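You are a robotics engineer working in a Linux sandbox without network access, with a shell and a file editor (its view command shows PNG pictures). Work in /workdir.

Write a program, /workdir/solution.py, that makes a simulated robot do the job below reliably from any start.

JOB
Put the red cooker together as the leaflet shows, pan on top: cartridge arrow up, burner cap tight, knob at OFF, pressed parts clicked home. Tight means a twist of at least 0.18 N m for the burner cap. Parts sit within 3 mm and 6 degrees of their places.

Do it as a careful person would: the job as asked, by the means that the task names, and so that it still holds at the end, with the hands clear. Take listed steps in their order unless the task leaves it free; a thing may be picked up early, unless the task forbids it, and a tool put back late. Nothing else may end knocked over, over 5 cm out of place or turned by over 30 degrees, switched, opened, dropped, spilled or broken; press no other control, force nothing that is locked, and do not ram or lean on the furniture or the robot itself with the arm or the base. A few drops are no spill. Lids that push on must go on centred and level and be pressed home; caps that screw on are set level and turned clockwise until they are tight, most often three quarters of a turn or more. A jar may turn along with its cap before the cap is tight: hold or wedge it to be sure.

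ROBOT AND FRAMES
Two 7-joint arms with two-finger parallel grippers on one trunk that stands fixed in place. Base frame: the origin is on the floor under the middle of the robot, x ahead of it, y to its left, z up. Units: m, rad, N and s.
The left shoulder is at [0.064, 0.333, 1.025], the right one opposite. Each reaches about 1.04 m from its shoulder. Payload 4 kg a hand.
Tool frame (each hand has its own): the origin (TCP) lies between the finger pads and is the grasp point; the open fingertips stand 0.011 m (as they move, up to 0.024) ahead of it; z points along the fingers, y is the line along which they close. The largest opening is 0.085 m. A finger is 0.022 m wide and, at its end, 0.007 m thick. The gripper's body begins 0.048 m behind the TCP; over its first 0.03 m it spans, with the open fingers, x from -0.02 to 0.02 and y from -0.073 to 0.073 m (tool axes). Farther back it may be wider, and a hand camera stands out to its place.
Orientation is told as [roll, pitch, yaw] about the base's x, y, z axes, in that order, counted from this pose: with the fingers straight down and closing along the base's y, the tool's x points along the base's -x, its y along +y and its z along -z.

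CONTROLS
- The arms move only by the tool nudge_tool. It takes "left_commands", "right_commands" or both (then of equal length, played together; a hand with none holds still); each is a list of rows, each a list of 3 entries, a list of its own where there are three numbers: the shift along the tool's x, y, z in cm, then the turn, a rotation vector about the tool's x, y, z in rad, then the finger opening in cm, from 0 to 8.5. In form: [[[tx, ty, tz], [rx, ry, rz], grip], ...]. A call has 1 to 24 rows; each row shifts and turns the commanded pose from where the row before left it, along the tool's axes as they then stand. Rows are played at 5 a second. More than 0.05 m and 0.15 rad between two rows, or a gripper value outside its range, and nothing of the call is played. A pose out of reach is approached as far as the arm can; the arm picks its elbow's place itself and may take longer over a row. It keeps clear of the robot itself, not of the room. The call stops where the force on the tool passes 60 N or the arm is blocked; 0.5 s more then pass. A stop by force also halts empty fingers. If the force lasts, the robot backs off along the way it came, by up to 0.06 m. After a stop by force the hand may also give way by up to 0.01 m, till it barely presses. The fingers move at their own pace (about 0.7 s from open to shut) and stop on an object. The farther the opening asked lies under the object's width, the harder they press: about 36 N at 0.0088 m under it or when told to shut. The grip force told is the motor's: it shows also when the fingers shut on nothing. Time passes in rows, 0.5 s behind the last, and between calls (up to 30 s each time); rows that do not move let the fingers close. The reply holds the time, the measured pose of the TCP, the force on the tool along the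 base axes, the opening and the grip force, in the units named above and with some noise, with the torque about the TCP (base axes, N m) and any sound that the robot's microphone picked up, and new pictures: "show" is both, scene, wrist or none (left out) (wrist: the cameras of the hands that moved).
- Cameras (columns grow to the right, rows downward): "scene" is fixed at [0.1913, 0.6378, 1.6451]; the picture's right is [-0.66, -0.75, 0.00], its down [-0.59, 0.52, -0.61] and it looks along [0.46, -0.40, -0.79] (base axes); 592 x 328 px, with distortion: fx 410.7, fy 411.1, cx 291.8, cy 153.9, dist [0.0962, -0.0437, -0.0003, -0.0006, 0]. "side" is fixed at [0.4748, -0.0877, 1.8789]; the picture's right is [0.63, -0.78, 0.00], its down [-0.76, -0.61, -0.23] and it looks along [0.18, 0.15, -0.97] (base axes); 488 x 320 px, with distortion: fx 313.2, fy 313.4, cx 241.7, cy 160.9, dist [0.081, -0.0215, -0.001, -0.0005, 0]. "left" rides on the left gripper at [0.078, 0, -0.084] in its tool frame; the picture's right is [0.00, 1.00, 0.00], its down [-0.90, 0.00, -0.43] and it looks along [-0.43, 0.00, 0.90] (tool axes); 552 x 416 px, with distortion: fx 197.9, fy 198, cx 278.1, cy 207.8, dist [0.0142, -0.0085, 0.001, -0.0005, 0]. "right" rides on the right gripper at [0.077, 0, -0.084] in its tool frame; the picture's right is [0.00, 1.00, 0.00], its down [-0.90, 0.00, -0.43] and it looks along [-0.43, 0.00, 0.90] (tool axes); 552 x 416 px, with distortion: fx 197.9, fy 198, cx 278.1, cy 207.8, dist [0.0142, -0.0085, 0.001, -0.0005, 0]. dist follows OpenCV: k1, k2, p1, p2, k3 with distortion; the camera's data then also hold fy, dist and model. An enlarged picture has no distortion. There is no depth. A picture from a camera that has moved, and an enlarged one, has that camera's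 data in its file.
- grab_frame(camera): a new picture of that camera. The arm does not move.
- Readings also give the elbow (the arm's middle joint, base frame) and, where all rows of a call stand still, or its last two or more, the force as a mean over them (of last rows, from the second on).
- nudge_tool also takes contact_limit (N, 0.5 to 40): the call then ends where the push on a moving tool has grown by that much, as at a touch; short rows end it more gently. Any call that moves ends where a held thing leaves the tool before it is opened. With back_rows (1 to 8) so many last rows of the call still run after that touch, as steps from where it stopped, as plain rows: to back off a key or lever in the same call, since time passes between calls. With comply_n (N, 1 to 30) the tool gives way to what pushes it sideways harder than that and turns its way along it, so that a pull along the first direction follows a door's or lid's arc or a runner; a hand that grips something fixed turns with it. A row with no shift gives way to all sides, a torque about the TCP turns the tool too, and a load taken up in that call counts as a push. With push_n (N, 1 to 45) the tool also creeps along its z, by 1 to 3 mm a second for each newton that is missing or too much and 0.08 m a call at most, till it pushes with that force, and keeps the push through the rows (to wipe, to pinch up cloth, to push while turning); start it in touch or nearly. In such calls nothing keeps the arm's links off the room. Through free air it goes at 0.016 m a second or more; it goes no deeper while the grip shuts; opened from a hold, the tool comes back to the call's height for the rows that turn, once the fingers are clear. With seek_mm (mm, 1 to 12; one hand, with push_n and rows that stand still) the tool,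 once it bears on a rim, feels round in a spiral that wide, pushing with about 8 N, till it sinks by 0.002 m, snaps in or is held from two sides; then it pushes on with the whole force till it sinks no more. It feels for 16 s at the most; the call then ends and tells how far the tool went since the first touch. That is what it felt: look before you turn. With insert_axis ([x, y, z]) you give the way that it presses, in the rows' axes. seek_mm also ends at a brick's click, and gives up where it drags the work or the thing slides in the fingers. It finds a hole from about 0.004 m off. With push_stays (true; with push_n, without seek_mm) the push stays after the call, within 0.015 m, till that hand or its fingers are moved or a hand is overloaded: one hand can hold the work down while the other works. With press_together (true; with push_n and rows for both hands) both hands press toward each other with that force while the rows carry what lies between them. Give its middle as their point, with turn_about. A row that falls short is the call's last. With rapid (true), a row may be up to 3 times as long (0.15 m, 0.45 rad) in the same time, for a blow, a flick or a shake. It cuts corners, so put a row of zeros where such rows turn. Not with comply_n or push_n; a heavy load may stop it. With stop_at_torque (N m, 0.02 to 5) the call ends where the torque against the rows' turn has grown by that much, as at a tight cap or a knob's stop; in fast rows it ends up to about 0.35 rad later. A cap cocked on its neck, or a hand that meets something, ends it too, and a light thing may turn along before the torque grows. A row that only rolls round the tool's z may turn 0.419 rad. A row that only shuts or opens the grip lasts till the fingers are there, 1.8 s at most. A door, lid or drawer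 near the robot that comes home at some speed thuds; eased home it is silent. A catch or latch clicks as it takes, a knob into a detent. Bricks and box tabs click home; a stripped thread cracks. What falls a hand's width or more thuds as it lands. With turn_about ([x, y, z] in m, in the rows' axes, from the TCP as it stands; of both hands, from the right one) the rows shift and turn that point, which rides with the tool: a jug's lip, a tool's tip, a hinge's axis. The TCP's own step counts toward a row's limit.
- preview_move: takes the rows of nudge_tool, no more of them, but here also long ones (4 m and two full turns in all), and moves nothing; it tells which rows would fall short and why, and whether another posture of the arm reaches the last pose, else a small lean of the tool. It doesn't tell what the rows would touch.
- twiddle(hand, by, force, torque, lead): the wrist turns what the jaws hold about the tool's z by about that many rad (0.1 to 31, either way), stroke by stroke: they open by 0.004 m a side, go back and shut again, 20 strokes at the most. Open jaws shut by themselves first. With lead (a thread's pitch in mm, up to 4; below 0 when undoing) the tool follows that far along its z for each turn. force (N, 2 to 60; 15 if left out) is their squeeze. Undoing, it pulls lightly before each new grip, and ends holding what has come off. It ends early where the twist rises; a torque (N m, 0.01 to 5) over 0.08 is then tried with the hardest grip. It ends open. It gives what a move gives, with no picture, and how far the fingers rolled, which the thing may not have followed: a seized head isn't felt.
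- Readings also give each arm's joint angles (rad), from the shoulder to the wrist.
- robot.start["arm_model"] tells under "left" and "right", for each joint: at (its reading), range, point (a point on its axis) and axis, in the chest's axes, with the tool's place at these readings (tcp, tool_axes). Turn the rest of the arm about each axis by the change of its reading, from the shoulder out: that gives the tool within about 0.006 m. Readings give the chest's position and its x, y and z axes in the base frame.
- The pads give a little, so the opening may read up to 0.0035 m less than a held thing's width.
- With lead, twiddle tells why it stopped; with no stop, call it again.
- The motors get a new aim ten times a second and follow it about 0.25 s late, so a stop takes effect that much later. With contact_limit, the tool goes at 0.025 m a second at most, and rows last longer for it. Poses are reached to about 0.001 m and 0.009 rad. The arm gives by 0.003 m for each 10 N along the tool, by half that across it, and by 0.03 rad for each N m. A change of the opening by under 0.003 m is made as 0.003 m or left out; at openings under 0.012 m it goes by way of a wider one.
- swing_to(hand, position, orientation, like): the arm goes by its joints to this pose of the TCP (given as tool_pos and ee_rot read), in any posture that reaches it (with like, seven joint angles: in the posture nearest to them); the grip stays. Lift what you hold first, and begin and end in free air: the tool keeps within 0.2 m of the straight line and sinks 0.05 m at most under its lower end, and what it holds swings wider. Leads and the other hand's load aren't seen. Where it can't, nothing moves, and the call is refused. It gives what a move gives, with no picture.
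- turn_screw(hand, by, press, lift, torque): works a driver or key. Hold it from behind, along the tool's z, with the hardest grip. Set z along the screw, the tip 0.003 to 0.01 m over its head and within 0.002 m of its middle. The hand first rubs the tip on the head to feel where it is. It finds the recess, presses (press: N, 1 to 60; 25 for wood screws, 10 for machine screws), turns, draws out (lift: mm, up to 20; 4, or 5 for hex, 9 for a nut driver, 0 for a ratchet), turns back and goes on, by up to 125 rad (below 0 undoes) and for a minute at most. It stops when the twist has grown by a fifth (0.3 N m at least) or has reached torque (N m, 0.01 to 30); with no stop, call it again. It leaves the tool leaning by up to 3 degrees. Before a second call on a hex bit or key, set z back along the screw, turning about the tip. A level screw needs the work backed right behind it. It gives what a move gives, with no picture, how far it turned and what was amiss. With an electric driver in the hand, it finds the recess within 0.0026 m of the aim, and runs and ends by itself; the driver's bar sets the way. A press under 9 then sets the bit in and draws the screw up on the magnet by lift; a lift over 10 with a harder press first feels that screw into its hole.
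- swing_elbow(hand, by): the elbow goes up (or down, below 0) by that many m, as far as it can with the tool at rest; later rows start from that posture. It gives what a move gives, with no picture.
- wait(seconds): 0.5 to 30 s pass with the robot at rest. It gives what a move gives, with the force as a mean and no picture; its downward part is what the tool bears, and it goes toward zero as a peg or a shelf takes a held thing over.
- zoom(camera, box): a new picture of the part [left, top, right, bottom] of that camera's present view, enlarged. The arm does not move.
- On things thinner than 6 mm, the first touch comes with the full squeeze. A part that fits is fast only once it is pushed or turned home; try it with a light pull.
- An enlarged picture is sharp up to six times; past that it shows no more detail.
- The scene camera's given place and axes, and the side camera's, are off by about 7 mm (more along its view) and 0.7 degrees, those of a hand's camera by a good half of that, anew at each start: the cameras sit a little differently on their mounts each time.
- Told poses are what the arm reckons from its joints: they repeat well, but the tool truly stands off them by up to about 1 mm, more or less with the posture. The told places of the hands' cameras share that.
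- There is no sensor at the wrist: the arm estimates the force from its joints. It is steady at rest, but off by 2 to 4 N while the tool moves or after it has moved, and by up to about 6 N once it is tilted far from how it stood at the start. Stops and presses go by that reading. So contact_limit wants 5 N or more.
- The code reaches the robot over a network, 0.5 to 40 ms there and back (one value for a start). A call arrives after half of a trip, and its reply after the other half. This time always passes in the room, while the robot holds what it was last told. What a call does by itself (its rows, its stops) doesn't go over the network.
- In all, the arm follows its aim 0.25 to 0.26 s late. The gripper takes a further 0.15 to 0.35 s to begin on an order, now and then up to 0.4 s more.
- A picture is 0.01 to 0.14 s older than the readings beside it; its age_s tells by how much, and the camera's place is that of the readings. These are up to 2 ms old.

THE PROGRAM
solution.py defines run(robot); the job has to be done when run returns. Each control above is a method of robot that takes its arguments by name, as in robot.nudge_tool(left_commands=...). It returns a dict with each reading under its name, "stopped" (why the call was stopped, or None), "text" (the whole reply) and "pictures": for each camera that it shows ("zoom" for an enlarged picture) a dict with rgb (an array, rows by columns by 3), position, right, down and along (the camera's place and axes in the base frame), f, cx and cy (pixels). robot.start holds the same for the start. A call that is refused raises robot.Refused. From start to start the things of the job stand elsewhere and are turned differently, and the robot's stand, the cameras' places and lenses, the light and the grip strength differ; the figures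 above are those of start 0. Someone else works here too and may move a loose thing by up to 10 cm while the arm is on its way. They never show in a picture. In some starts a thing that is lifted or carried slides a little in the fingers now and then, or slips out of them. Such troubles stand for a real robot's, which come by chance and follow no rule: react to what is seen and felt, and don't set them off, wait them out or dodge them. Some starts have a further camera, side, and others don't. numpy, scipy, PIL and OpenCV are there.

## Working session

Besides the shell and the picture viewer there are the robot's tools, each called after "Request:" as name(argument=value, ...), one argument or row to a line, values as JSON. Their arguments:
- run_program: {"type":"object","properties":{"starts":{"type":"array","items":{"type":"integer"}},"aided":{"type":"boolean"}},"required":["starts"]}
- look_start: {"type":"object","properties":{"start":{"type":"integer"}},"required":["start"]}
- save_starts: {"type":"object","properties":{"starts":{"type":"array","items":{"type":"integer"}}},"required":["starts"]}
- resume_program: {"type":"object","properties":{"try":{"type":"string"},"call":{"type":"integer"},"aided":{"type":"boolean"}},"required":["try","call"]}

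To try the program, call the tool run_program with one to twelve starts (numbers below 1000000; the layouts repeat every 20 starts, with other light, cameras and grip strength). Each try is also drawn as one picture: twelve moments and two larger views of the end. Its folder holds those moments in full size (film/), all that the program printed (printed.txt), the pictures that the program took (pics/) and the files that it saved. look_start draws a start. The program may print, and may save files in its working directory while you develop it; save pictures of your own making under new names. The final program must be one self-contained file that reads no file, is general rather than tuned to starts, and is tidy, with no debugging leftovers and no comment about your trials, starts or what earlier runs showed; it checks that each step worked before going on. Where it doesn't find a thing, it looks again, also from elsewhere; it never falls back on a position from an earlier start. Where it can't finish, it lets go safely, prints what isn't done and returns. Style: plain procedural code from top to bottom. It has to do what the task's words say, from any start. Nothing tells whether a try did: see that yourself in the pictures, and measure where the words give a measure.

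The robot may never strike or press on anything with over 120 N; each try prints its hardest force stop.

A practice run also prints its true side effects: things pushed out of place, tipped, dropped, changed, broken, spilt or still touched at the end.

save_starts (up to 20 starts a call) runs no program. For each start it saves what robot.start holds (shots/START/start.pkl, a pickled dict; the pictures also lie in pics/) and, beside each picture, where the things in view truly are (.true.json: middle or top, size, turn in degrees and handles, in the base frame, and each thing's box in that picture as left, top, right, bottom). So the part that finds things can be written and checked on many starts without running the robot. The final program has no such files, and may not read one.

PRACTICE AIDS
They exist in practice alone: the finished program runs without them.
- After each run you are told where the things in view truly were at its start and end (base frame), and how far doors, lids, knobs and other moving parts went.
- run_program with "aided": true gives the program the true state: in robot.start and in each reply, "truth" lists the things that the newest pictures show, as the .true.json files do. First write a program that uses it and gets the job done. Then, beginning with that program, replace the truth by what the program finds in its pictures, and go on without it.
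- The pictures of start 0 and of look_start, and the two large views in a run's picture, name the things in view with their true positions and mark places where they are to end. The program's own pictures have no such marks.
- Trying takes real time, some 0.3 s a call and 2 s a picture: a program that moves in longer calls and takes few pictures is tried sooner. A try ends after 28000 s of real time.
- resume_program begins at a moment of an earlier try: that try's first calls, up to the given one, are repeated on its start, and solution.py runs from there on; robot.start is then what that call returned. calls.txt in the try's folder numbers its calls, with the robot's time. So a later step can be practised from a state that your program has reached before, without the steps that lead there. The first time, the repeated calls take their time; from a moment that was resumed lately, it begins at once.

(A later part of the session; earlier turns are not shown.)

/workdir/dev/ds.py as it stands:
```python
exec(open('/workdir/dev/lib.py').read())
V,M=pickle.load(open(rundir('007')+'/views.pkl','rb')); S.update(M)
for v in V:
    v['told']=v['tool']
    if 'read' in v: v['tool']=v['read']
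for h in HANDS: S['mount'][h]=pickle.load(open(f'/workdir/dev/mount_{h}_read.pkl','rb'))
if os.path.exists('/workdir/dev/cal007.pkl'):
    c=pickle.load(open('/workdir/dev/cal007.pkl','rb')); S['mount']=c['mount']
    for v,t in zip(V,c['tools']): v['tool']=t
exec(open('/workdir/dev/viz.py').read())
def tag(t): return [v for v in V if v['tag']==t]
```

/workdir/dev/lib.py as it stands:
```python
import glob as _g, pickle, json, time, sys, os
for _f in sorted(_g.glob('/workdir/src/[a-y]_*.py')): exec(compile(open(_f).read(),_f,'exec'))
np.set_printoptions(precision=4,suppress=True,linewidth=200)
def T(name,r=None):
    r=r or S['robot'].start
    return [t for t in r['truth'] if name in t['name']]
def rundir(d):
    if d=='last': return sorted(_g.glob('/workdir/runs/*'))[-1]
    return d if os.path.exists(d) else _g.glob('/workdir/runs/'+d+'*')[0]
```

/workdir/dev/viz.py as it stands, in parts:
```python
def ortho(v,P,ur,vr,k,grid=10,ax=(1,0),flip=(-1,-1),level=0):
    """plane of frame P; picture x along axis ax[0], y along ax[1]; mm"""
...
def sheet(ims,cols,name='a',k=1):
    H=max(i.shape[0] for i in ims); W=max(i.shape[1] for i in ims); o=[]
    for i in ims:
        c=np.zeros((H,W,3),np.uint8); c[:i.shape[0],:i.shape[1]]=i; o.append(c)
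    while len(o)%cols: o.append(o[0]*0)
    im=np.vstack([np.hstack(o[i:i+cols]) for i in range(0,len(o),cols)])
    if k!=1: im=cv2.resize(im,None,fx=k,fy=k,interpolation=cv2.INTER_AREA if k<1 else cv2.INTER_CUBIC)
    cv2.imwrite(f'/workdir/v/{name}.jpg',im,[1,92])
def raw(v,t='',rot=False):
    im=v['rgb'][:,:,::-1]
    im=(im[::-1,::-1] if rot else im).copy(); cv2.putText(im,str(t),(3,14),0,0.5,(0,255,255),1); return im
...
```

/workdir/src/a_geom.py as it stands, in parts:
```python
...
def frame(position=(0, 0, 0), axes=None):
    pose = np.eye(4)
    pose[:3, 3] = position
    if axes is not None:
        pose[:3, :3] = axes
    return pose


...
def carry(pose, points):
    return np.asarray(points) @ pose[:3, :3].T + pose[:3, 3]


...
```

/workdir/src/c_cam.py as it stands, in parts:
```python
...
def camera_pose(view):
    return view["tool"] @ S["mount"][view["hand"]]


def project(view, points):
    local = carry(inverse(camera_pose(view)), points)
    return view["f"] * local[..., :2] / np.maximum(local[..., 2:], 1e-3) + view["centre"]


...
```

```bash
cd /workdir; cat > dev/ds2.py <<'E'
exec(open('/workdir/dev/lib.py').read())
exec(open('/workdir/dev/viz.py').read())
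def load(k):
    global V,TR
    V,M,TR=pickle.load(open(sorted(_g.glob(f'/workdir/runs/0[01][0-9]_start{k}/views.pkl'))[-1],'rb')); S.update(M)
    f=f'/workdir/dev/cal_{k}.pkl'
    if os.path.exists(f): S.update(pickle.load(open(f,'rb')))
    return V
def tag(t): return [v for v in V if v['tag']==t]
E
cat > dev/t1.py <<'E'
exec(open('/workdir/dev/ds2.py').read())
ims=[]
for k in (1,2,6,9):
    load(k); ims+=[raw(v,k,True) for v in tag('all')]+[raw(tag('pad')[0])]
sheet(ims,4,k=0.8)
E
python3 dev/t1.py
```

```text
(no output)
```

View /workdir/v/a.jpg

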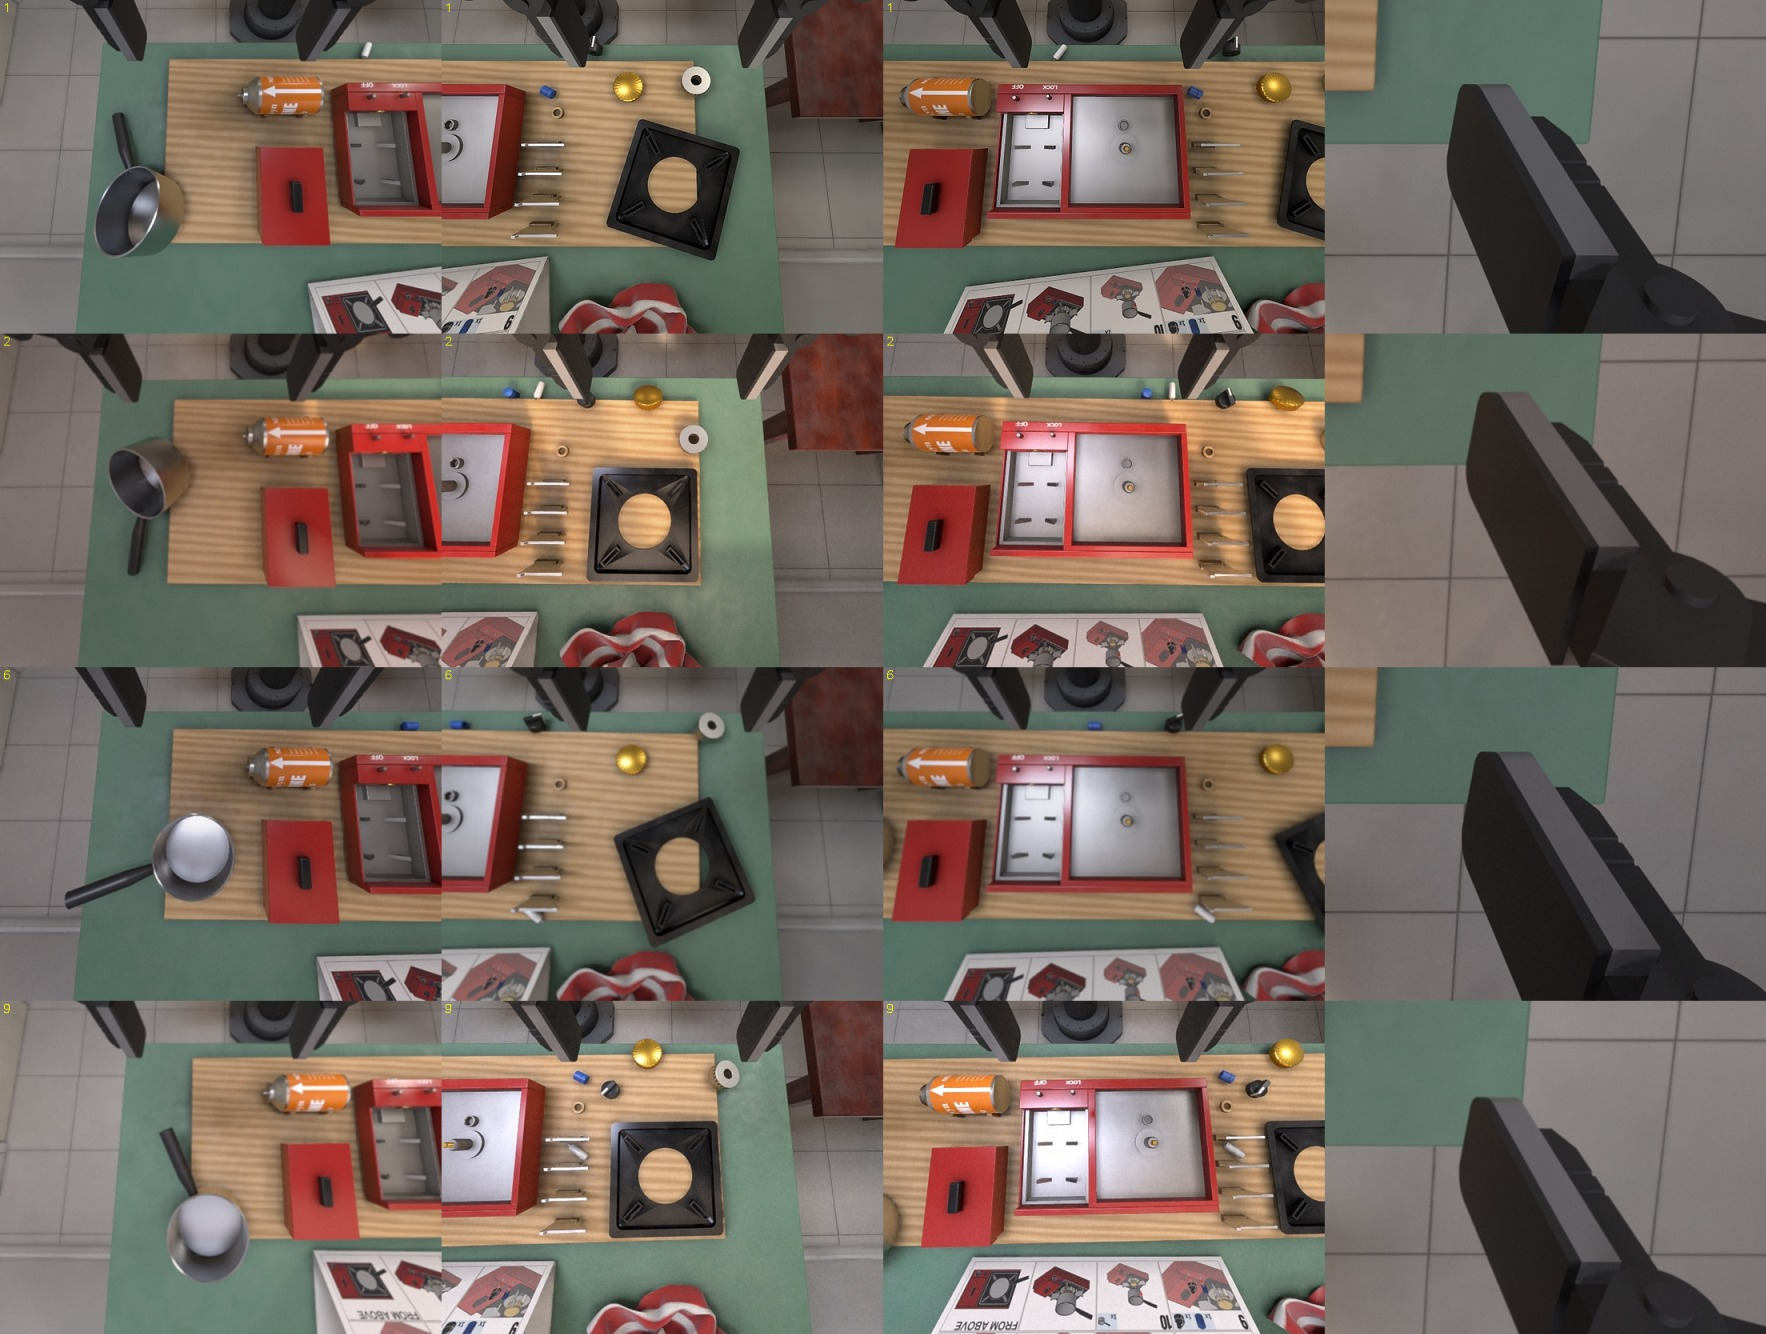

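```bash
cd /workdir; cat > dev/t1.py <<'E'
exec(open('/workdir/dev/ds.py').read())
B=frame([0.685,0.08,0.752])
ims=[]
H=tag('hand')
for i in (0,1): print(H[i]['opening'],H[i]['f'])
v=tag('plate')[0]
ims.append(ortho(v,B,(150,270),(-90,160),3,10,level=10))
v=tag('rcase')[0]
ims.append(ortho(tag('prong')[1],B,(150,270),(-90,160),3,10,level=10))
v=tag('cart')[4]
ims.append(raw(v)); ims.append(raw(tag('cart')[7]))
sheet(ims,4)
ims=[raw(v) for v in tag('pegs')[12:16]+tag('bay')[12:16]]
sheet(ims,4,'b',0.8)
E
python3 dev/t1.py
```

```text
0.0851 215.4
0.0851 321.0Traceback (most recent call last):
  File "/workdir/dev/t1.py", line 14, in <module>
    sheet(ims,4,'b',0.8)
    ~~~~~^^^^^^^^^^^^^^^
  File "<string>", line 13, in sheet
ValueError: max() iterable argument is empty
```

View /workdir/v/a.jpg

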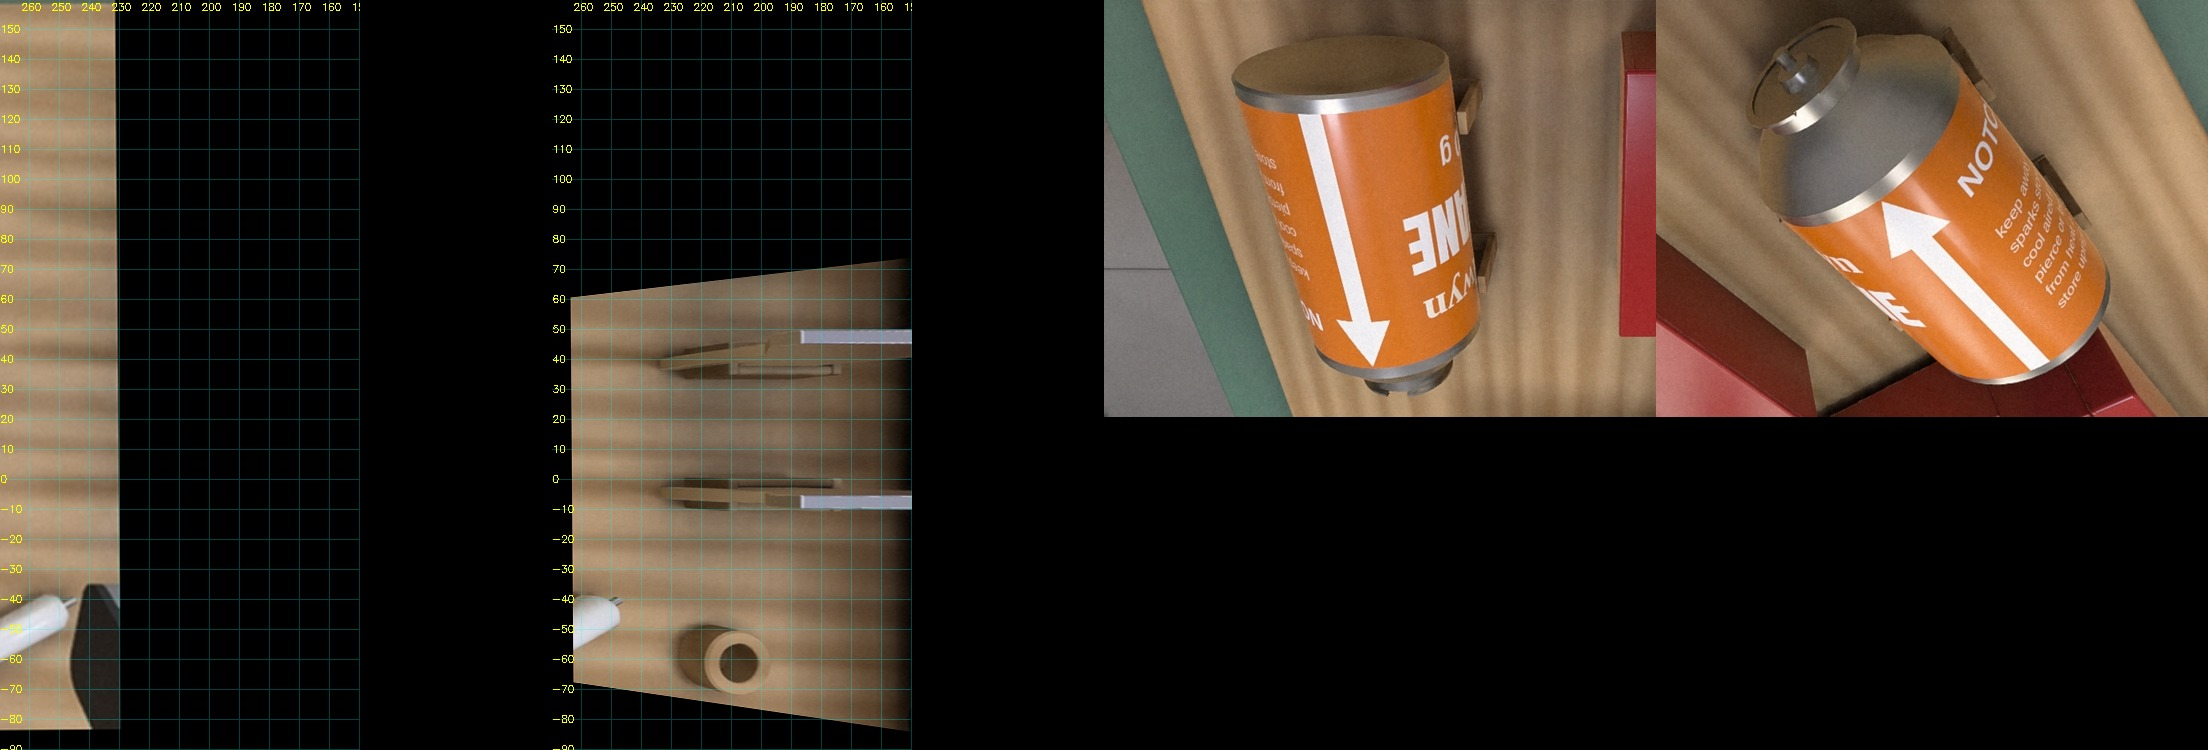

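View /workdir/v/b.jpg

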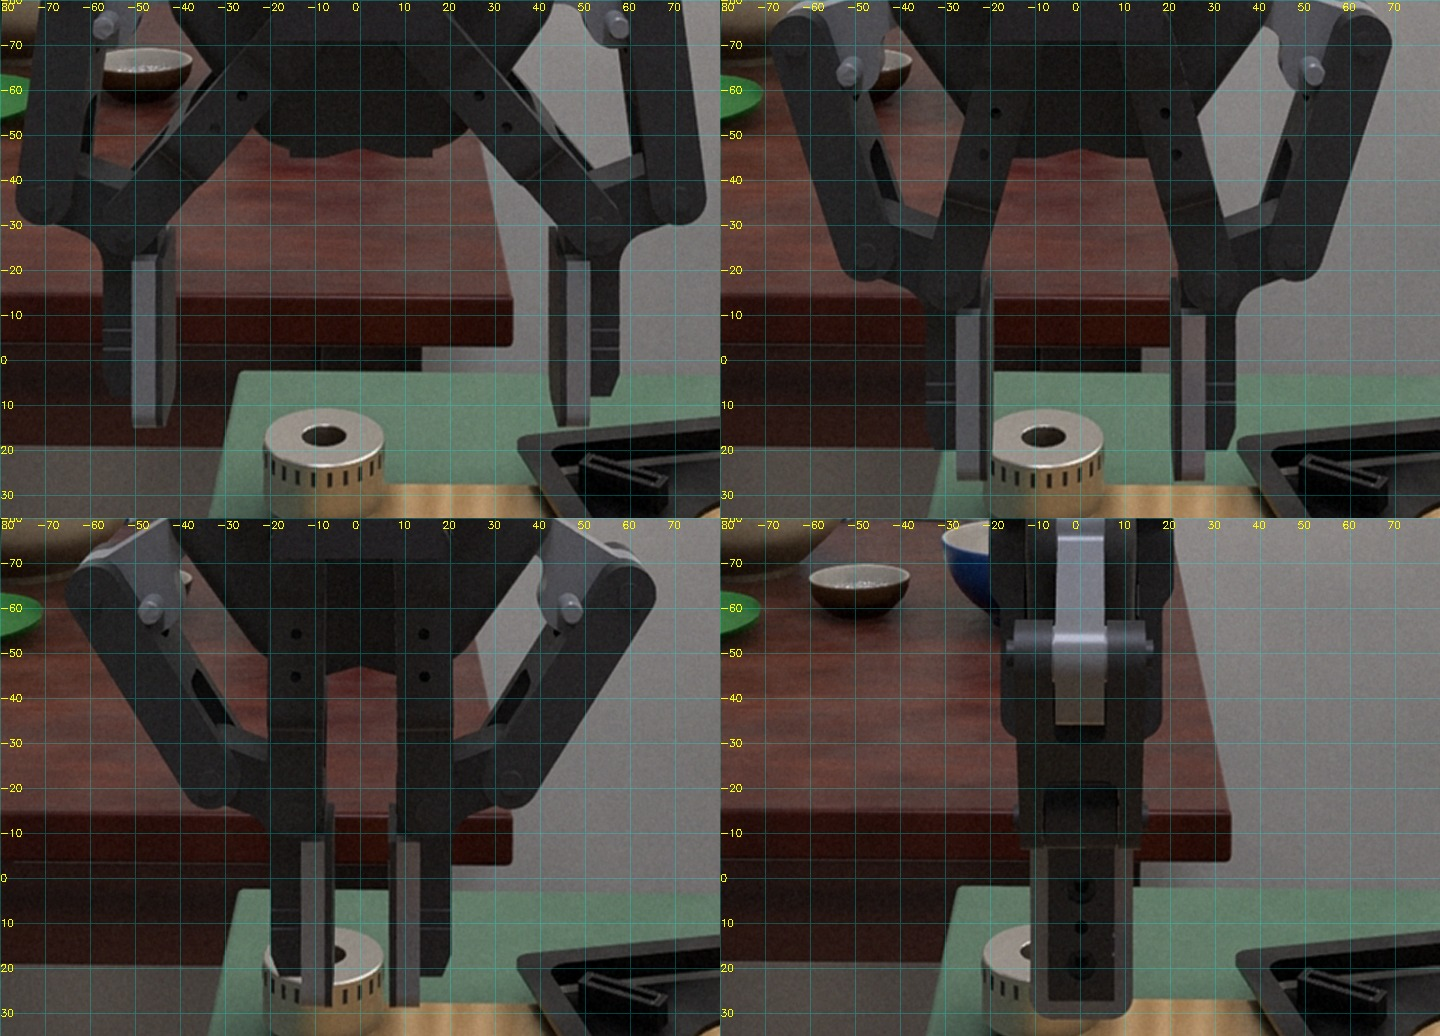

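```bash
cd /workdir; cat > dev/t1.py <<'E'
exec(open('/workdir/dev/ds.py').read())
C=frame([0.685,0.075,0.752])
vs=tag('pegs')+tag('bay')+tag('rcase')
p=carry(C,[-0.053,-0.096,0.0476])
o=[]
for v in vs:
    e=camera_pose(v)[:3,3]-p; px=project(v,p)
    if e[0]>-0.03 and (px>20).all() and px[0]<530 and px[1]<400: o.append((v['f']/np.linalg.norm(e)/1e3,v,e))
o.sort(key=lambda x:-x[0]); ims=[]
for k,v,e in o[:4]:
    print(round(k,1),e)
    ims.append(ortho(v,C,(-125,-65),(-80,-20),7,5,level=47.6))
a=cv2.imread('/workdir/runs/005_start0/pics/011_zoom.png')[::-1,::-1][130:380,160:460]
ims.append(cv2.resize(a,None,fx=1.7,fy=1.7,interpolation=cv2.INTER_CUBIC))
a=cv2.imread('/workdir/runs/005_start0/pics/010_zoom.png')[::-1,::-1][130:380,130:430]
ims.append(cv2.resize(a,None,fx=1.7,fy=1.7,interpolation=cv2.INTER_CUBIC))
sheet(ims,3)
E
python3 dev/t1.py
```

```text
4.8 [0.129  0.0546 0.2062]
4.2 [0.1384 0.1286 0.2141]
3.8 [0.126  0.2023 0.2059]
3.6 [0.0512 0.2671 0.1851]
```

View /workdir/v/a.jpg

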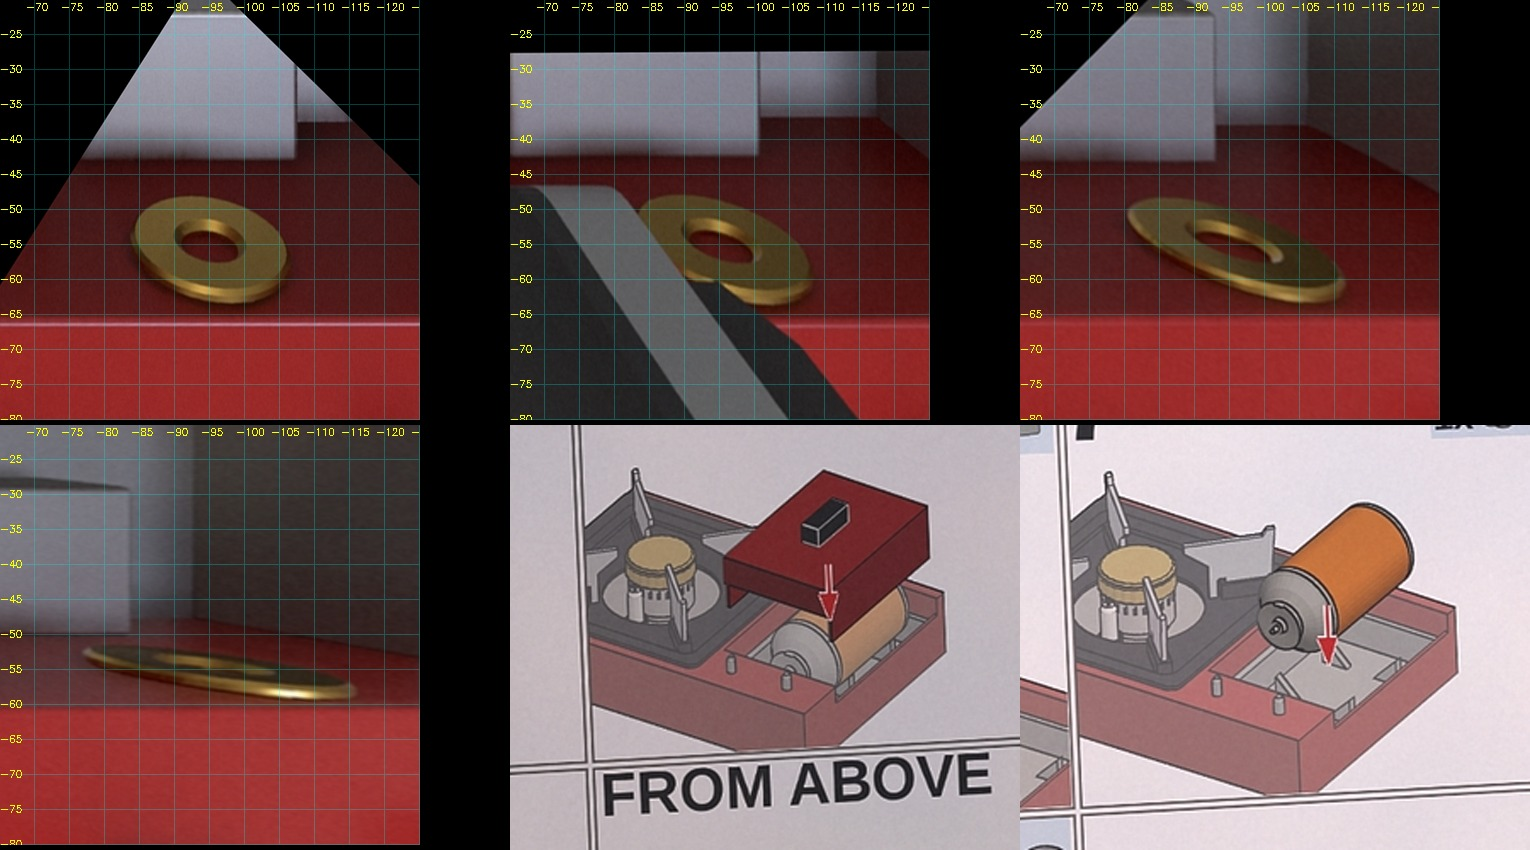

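```bash
cd /workdir; python3 - <<'E'
import cv2,numpy as np
a=cv2.imread('/workdir/runs/005_start0/pics/010_zoom.png')[::-1,::-1][145:355,150:400]
cv2.imwrite('v/b.png',cv2.resize(a,None,fx=6,fy=6,interpolation=cv2.INTER_LANCZOS4))
E
```

```text
(no output)
```

View /workdir/v/b.png

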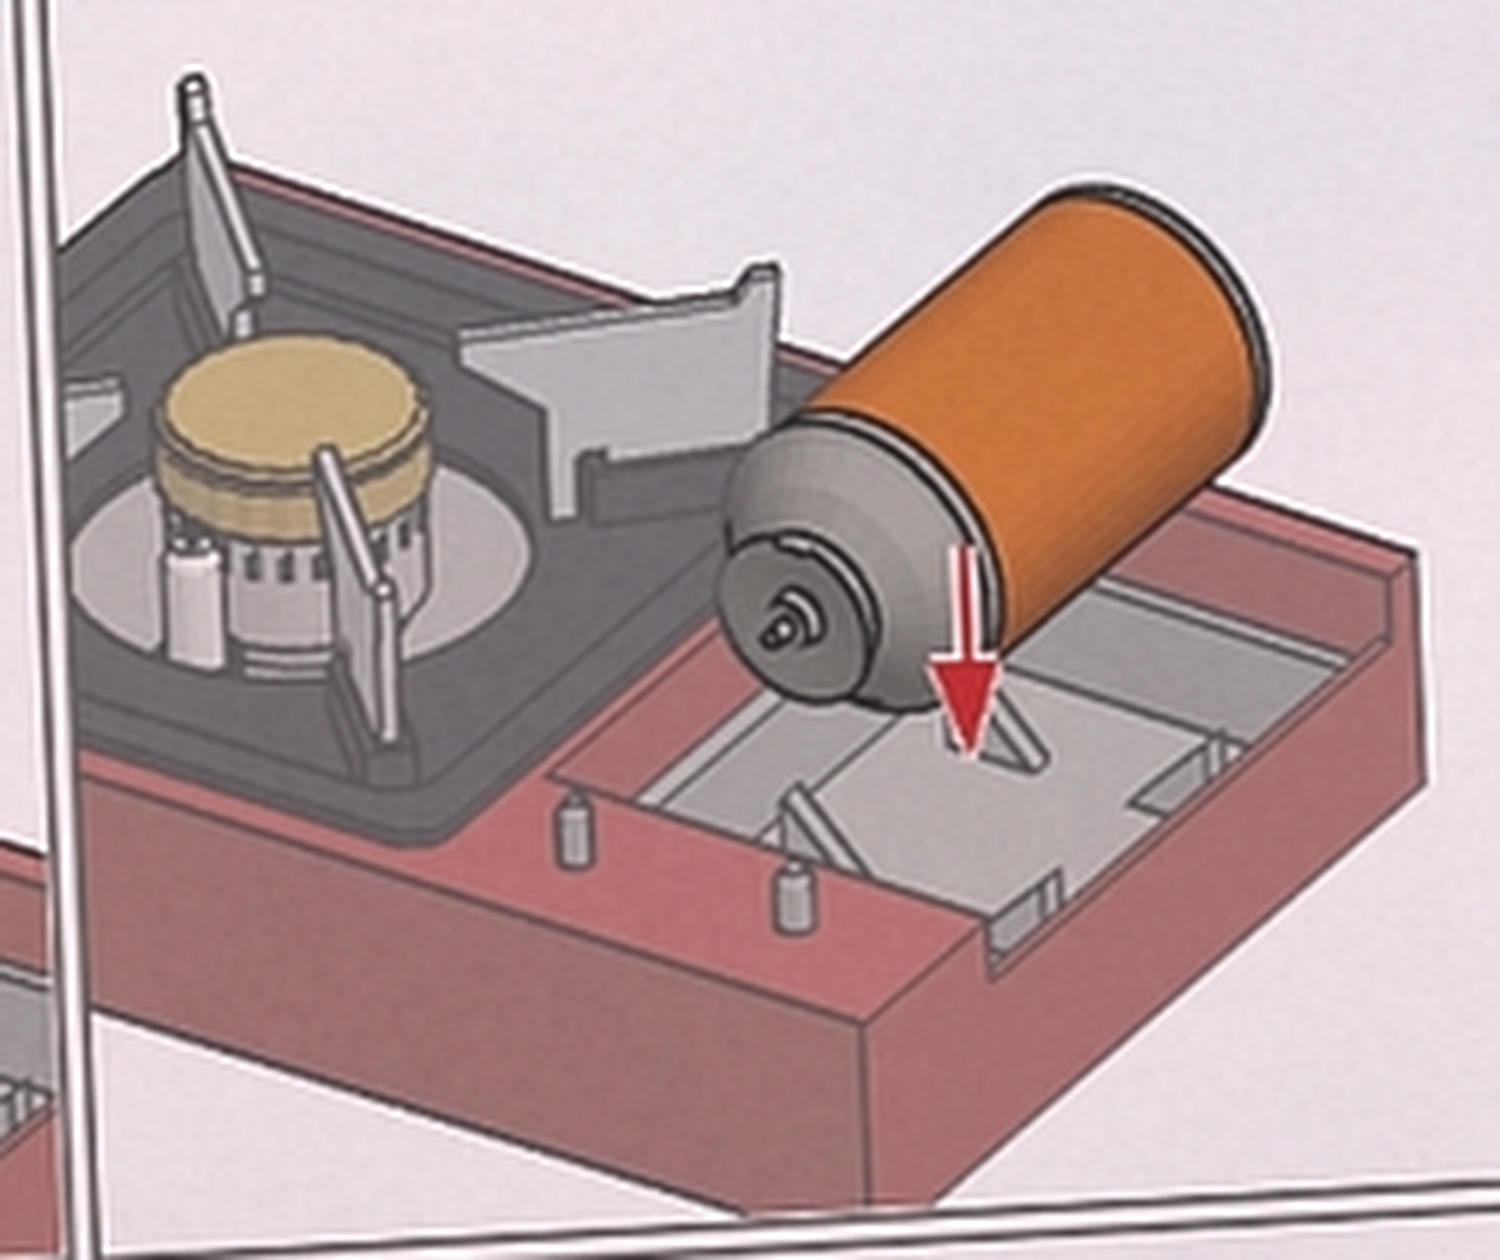

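```bash
cd /workdir; python3 - <<'E'
import numpy as np
from scipy.optimize import least_squares as ls
P=np.array([(-101.7,-149.7,60.8,862,1024),(101.7,-149.7,60.8,1415,553),(101.7,-149.7,7,1424,782),(-56.5,-149.7,60.8,988,918),(-56.5,-42,60.8,547,775),(92.5,-149.7,60.8,1390,574),(-79.6,-65.7,60.8,575,857),(-79.6,-65.7,74.6,573,798),(-77.1,-117.2,60.8,796,924),(-77.1,-117.2,74.6,793,866),(0,55,87,292,400)])
def pr(a,X):
    X=np.atleast_2d(X); az,el=a[:2]
    u=X[:,0]*np.sin(az)-X[:,1]*np.cos(az); v=-(X[:,0]*np.cos(az)+X[:,1]*np.sin(az))*np.sin(el)-X[:,2]*np.cos(el)
    w=1+a[8]*u*1e-4+a[9]*v*1e-4
    return np.c_[(a[2]*u+a[3]*v+a[4])/w,(a[5]*u+a[6]*v+a[7])/w]
W=np.ones((len(P),2)); W[-1,1]=0.2
r=ls(lambda a:np.r_[((pr(a,P[:,:3])-P[:,3:])*W).ravel(),a[8:]*.3,(a[2]-a[6])*10,(a[3]+a[5])*10],[.6,.55,5,0,400,0,5,800,0,0]); a=r.x; print(a.round(3),np.degrees(a[:2]),r.fun.round(1))
for n,p in(('tip',(771,637)),('collar',(795,620))):
    q=ls(lambda x:pr(a,[x[0],-95,x[1]])[0]-p,[0,100]).x; print(n,q)
t=np.linspace(0,6.3,400)
for x in(78,80,82,84,86):
    c=pr(a,np.c_[x+0*t,-95+32.5*np.cos(t),q[1]+32.5*np.sin(t)]); print(x,c[:,0].max(),c[:,1].min())
print('pin top',ls(lambda x:pr(a,[x[0],55,x[1]])[0]-(192,548),[0,100]).x)
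for p in((772,266),(776,420),(463,340),(562,518)):
  print('prong',ls(lambda x:pr(a,[x[0]*.7071,55-x[0]*.7071,x[1]])[0]-p,[0,100]).x)
print('lip',ls(lambda x:pr(a,[x[0],-149.7,x[1]])[0]-(992,978),[0,100]).x, ls(lambda x:pr(a,[92.5,x[0],x[1]])[0]-(1345,662),[0,100]).x)
E
```

```text
[ 6.14000e-01  5.58000e-01  5.05700e+00  2.05000e-01  5.37346e+02
 -1.58000e-01  5.09000e+00  8.46606e+02  1.03500e+00 -1.38000e-01] [35.20247702 31.96460045] [ 0.1  0.2 -0.3  0.3  0.8 -0.3 -1.9  0.5 -4.  -1.9  0.   0.4  1.9  2.5
  1.4  1.8  0.4 -0.9  0.9 -2.4  0.5 -1.2  0.3 -0.  -0.3  0.5]
tip [-50.29402116 105.75802496]
collar [-41.64241422 105.04263088]
78 1253.715596242043 199.02127768896943
80 1259.1138966246715 194.47169565792427
82 1264.510803385761 189.92329164403532
84 1269.9063170649056 185.37606518982864
86 1275.3004382014215 180.8300158380662
pin top [-36.57542644  71.19807724]
prong [ 98.38368778 101.90035835]
prong [97.86627781 66.10774343]
prong [34.82520606 94.21061278]
prong [53.38523797 50.16720085]
lip [-55.33074998  46.29576555] [-137.3311526    36.23805803]
```

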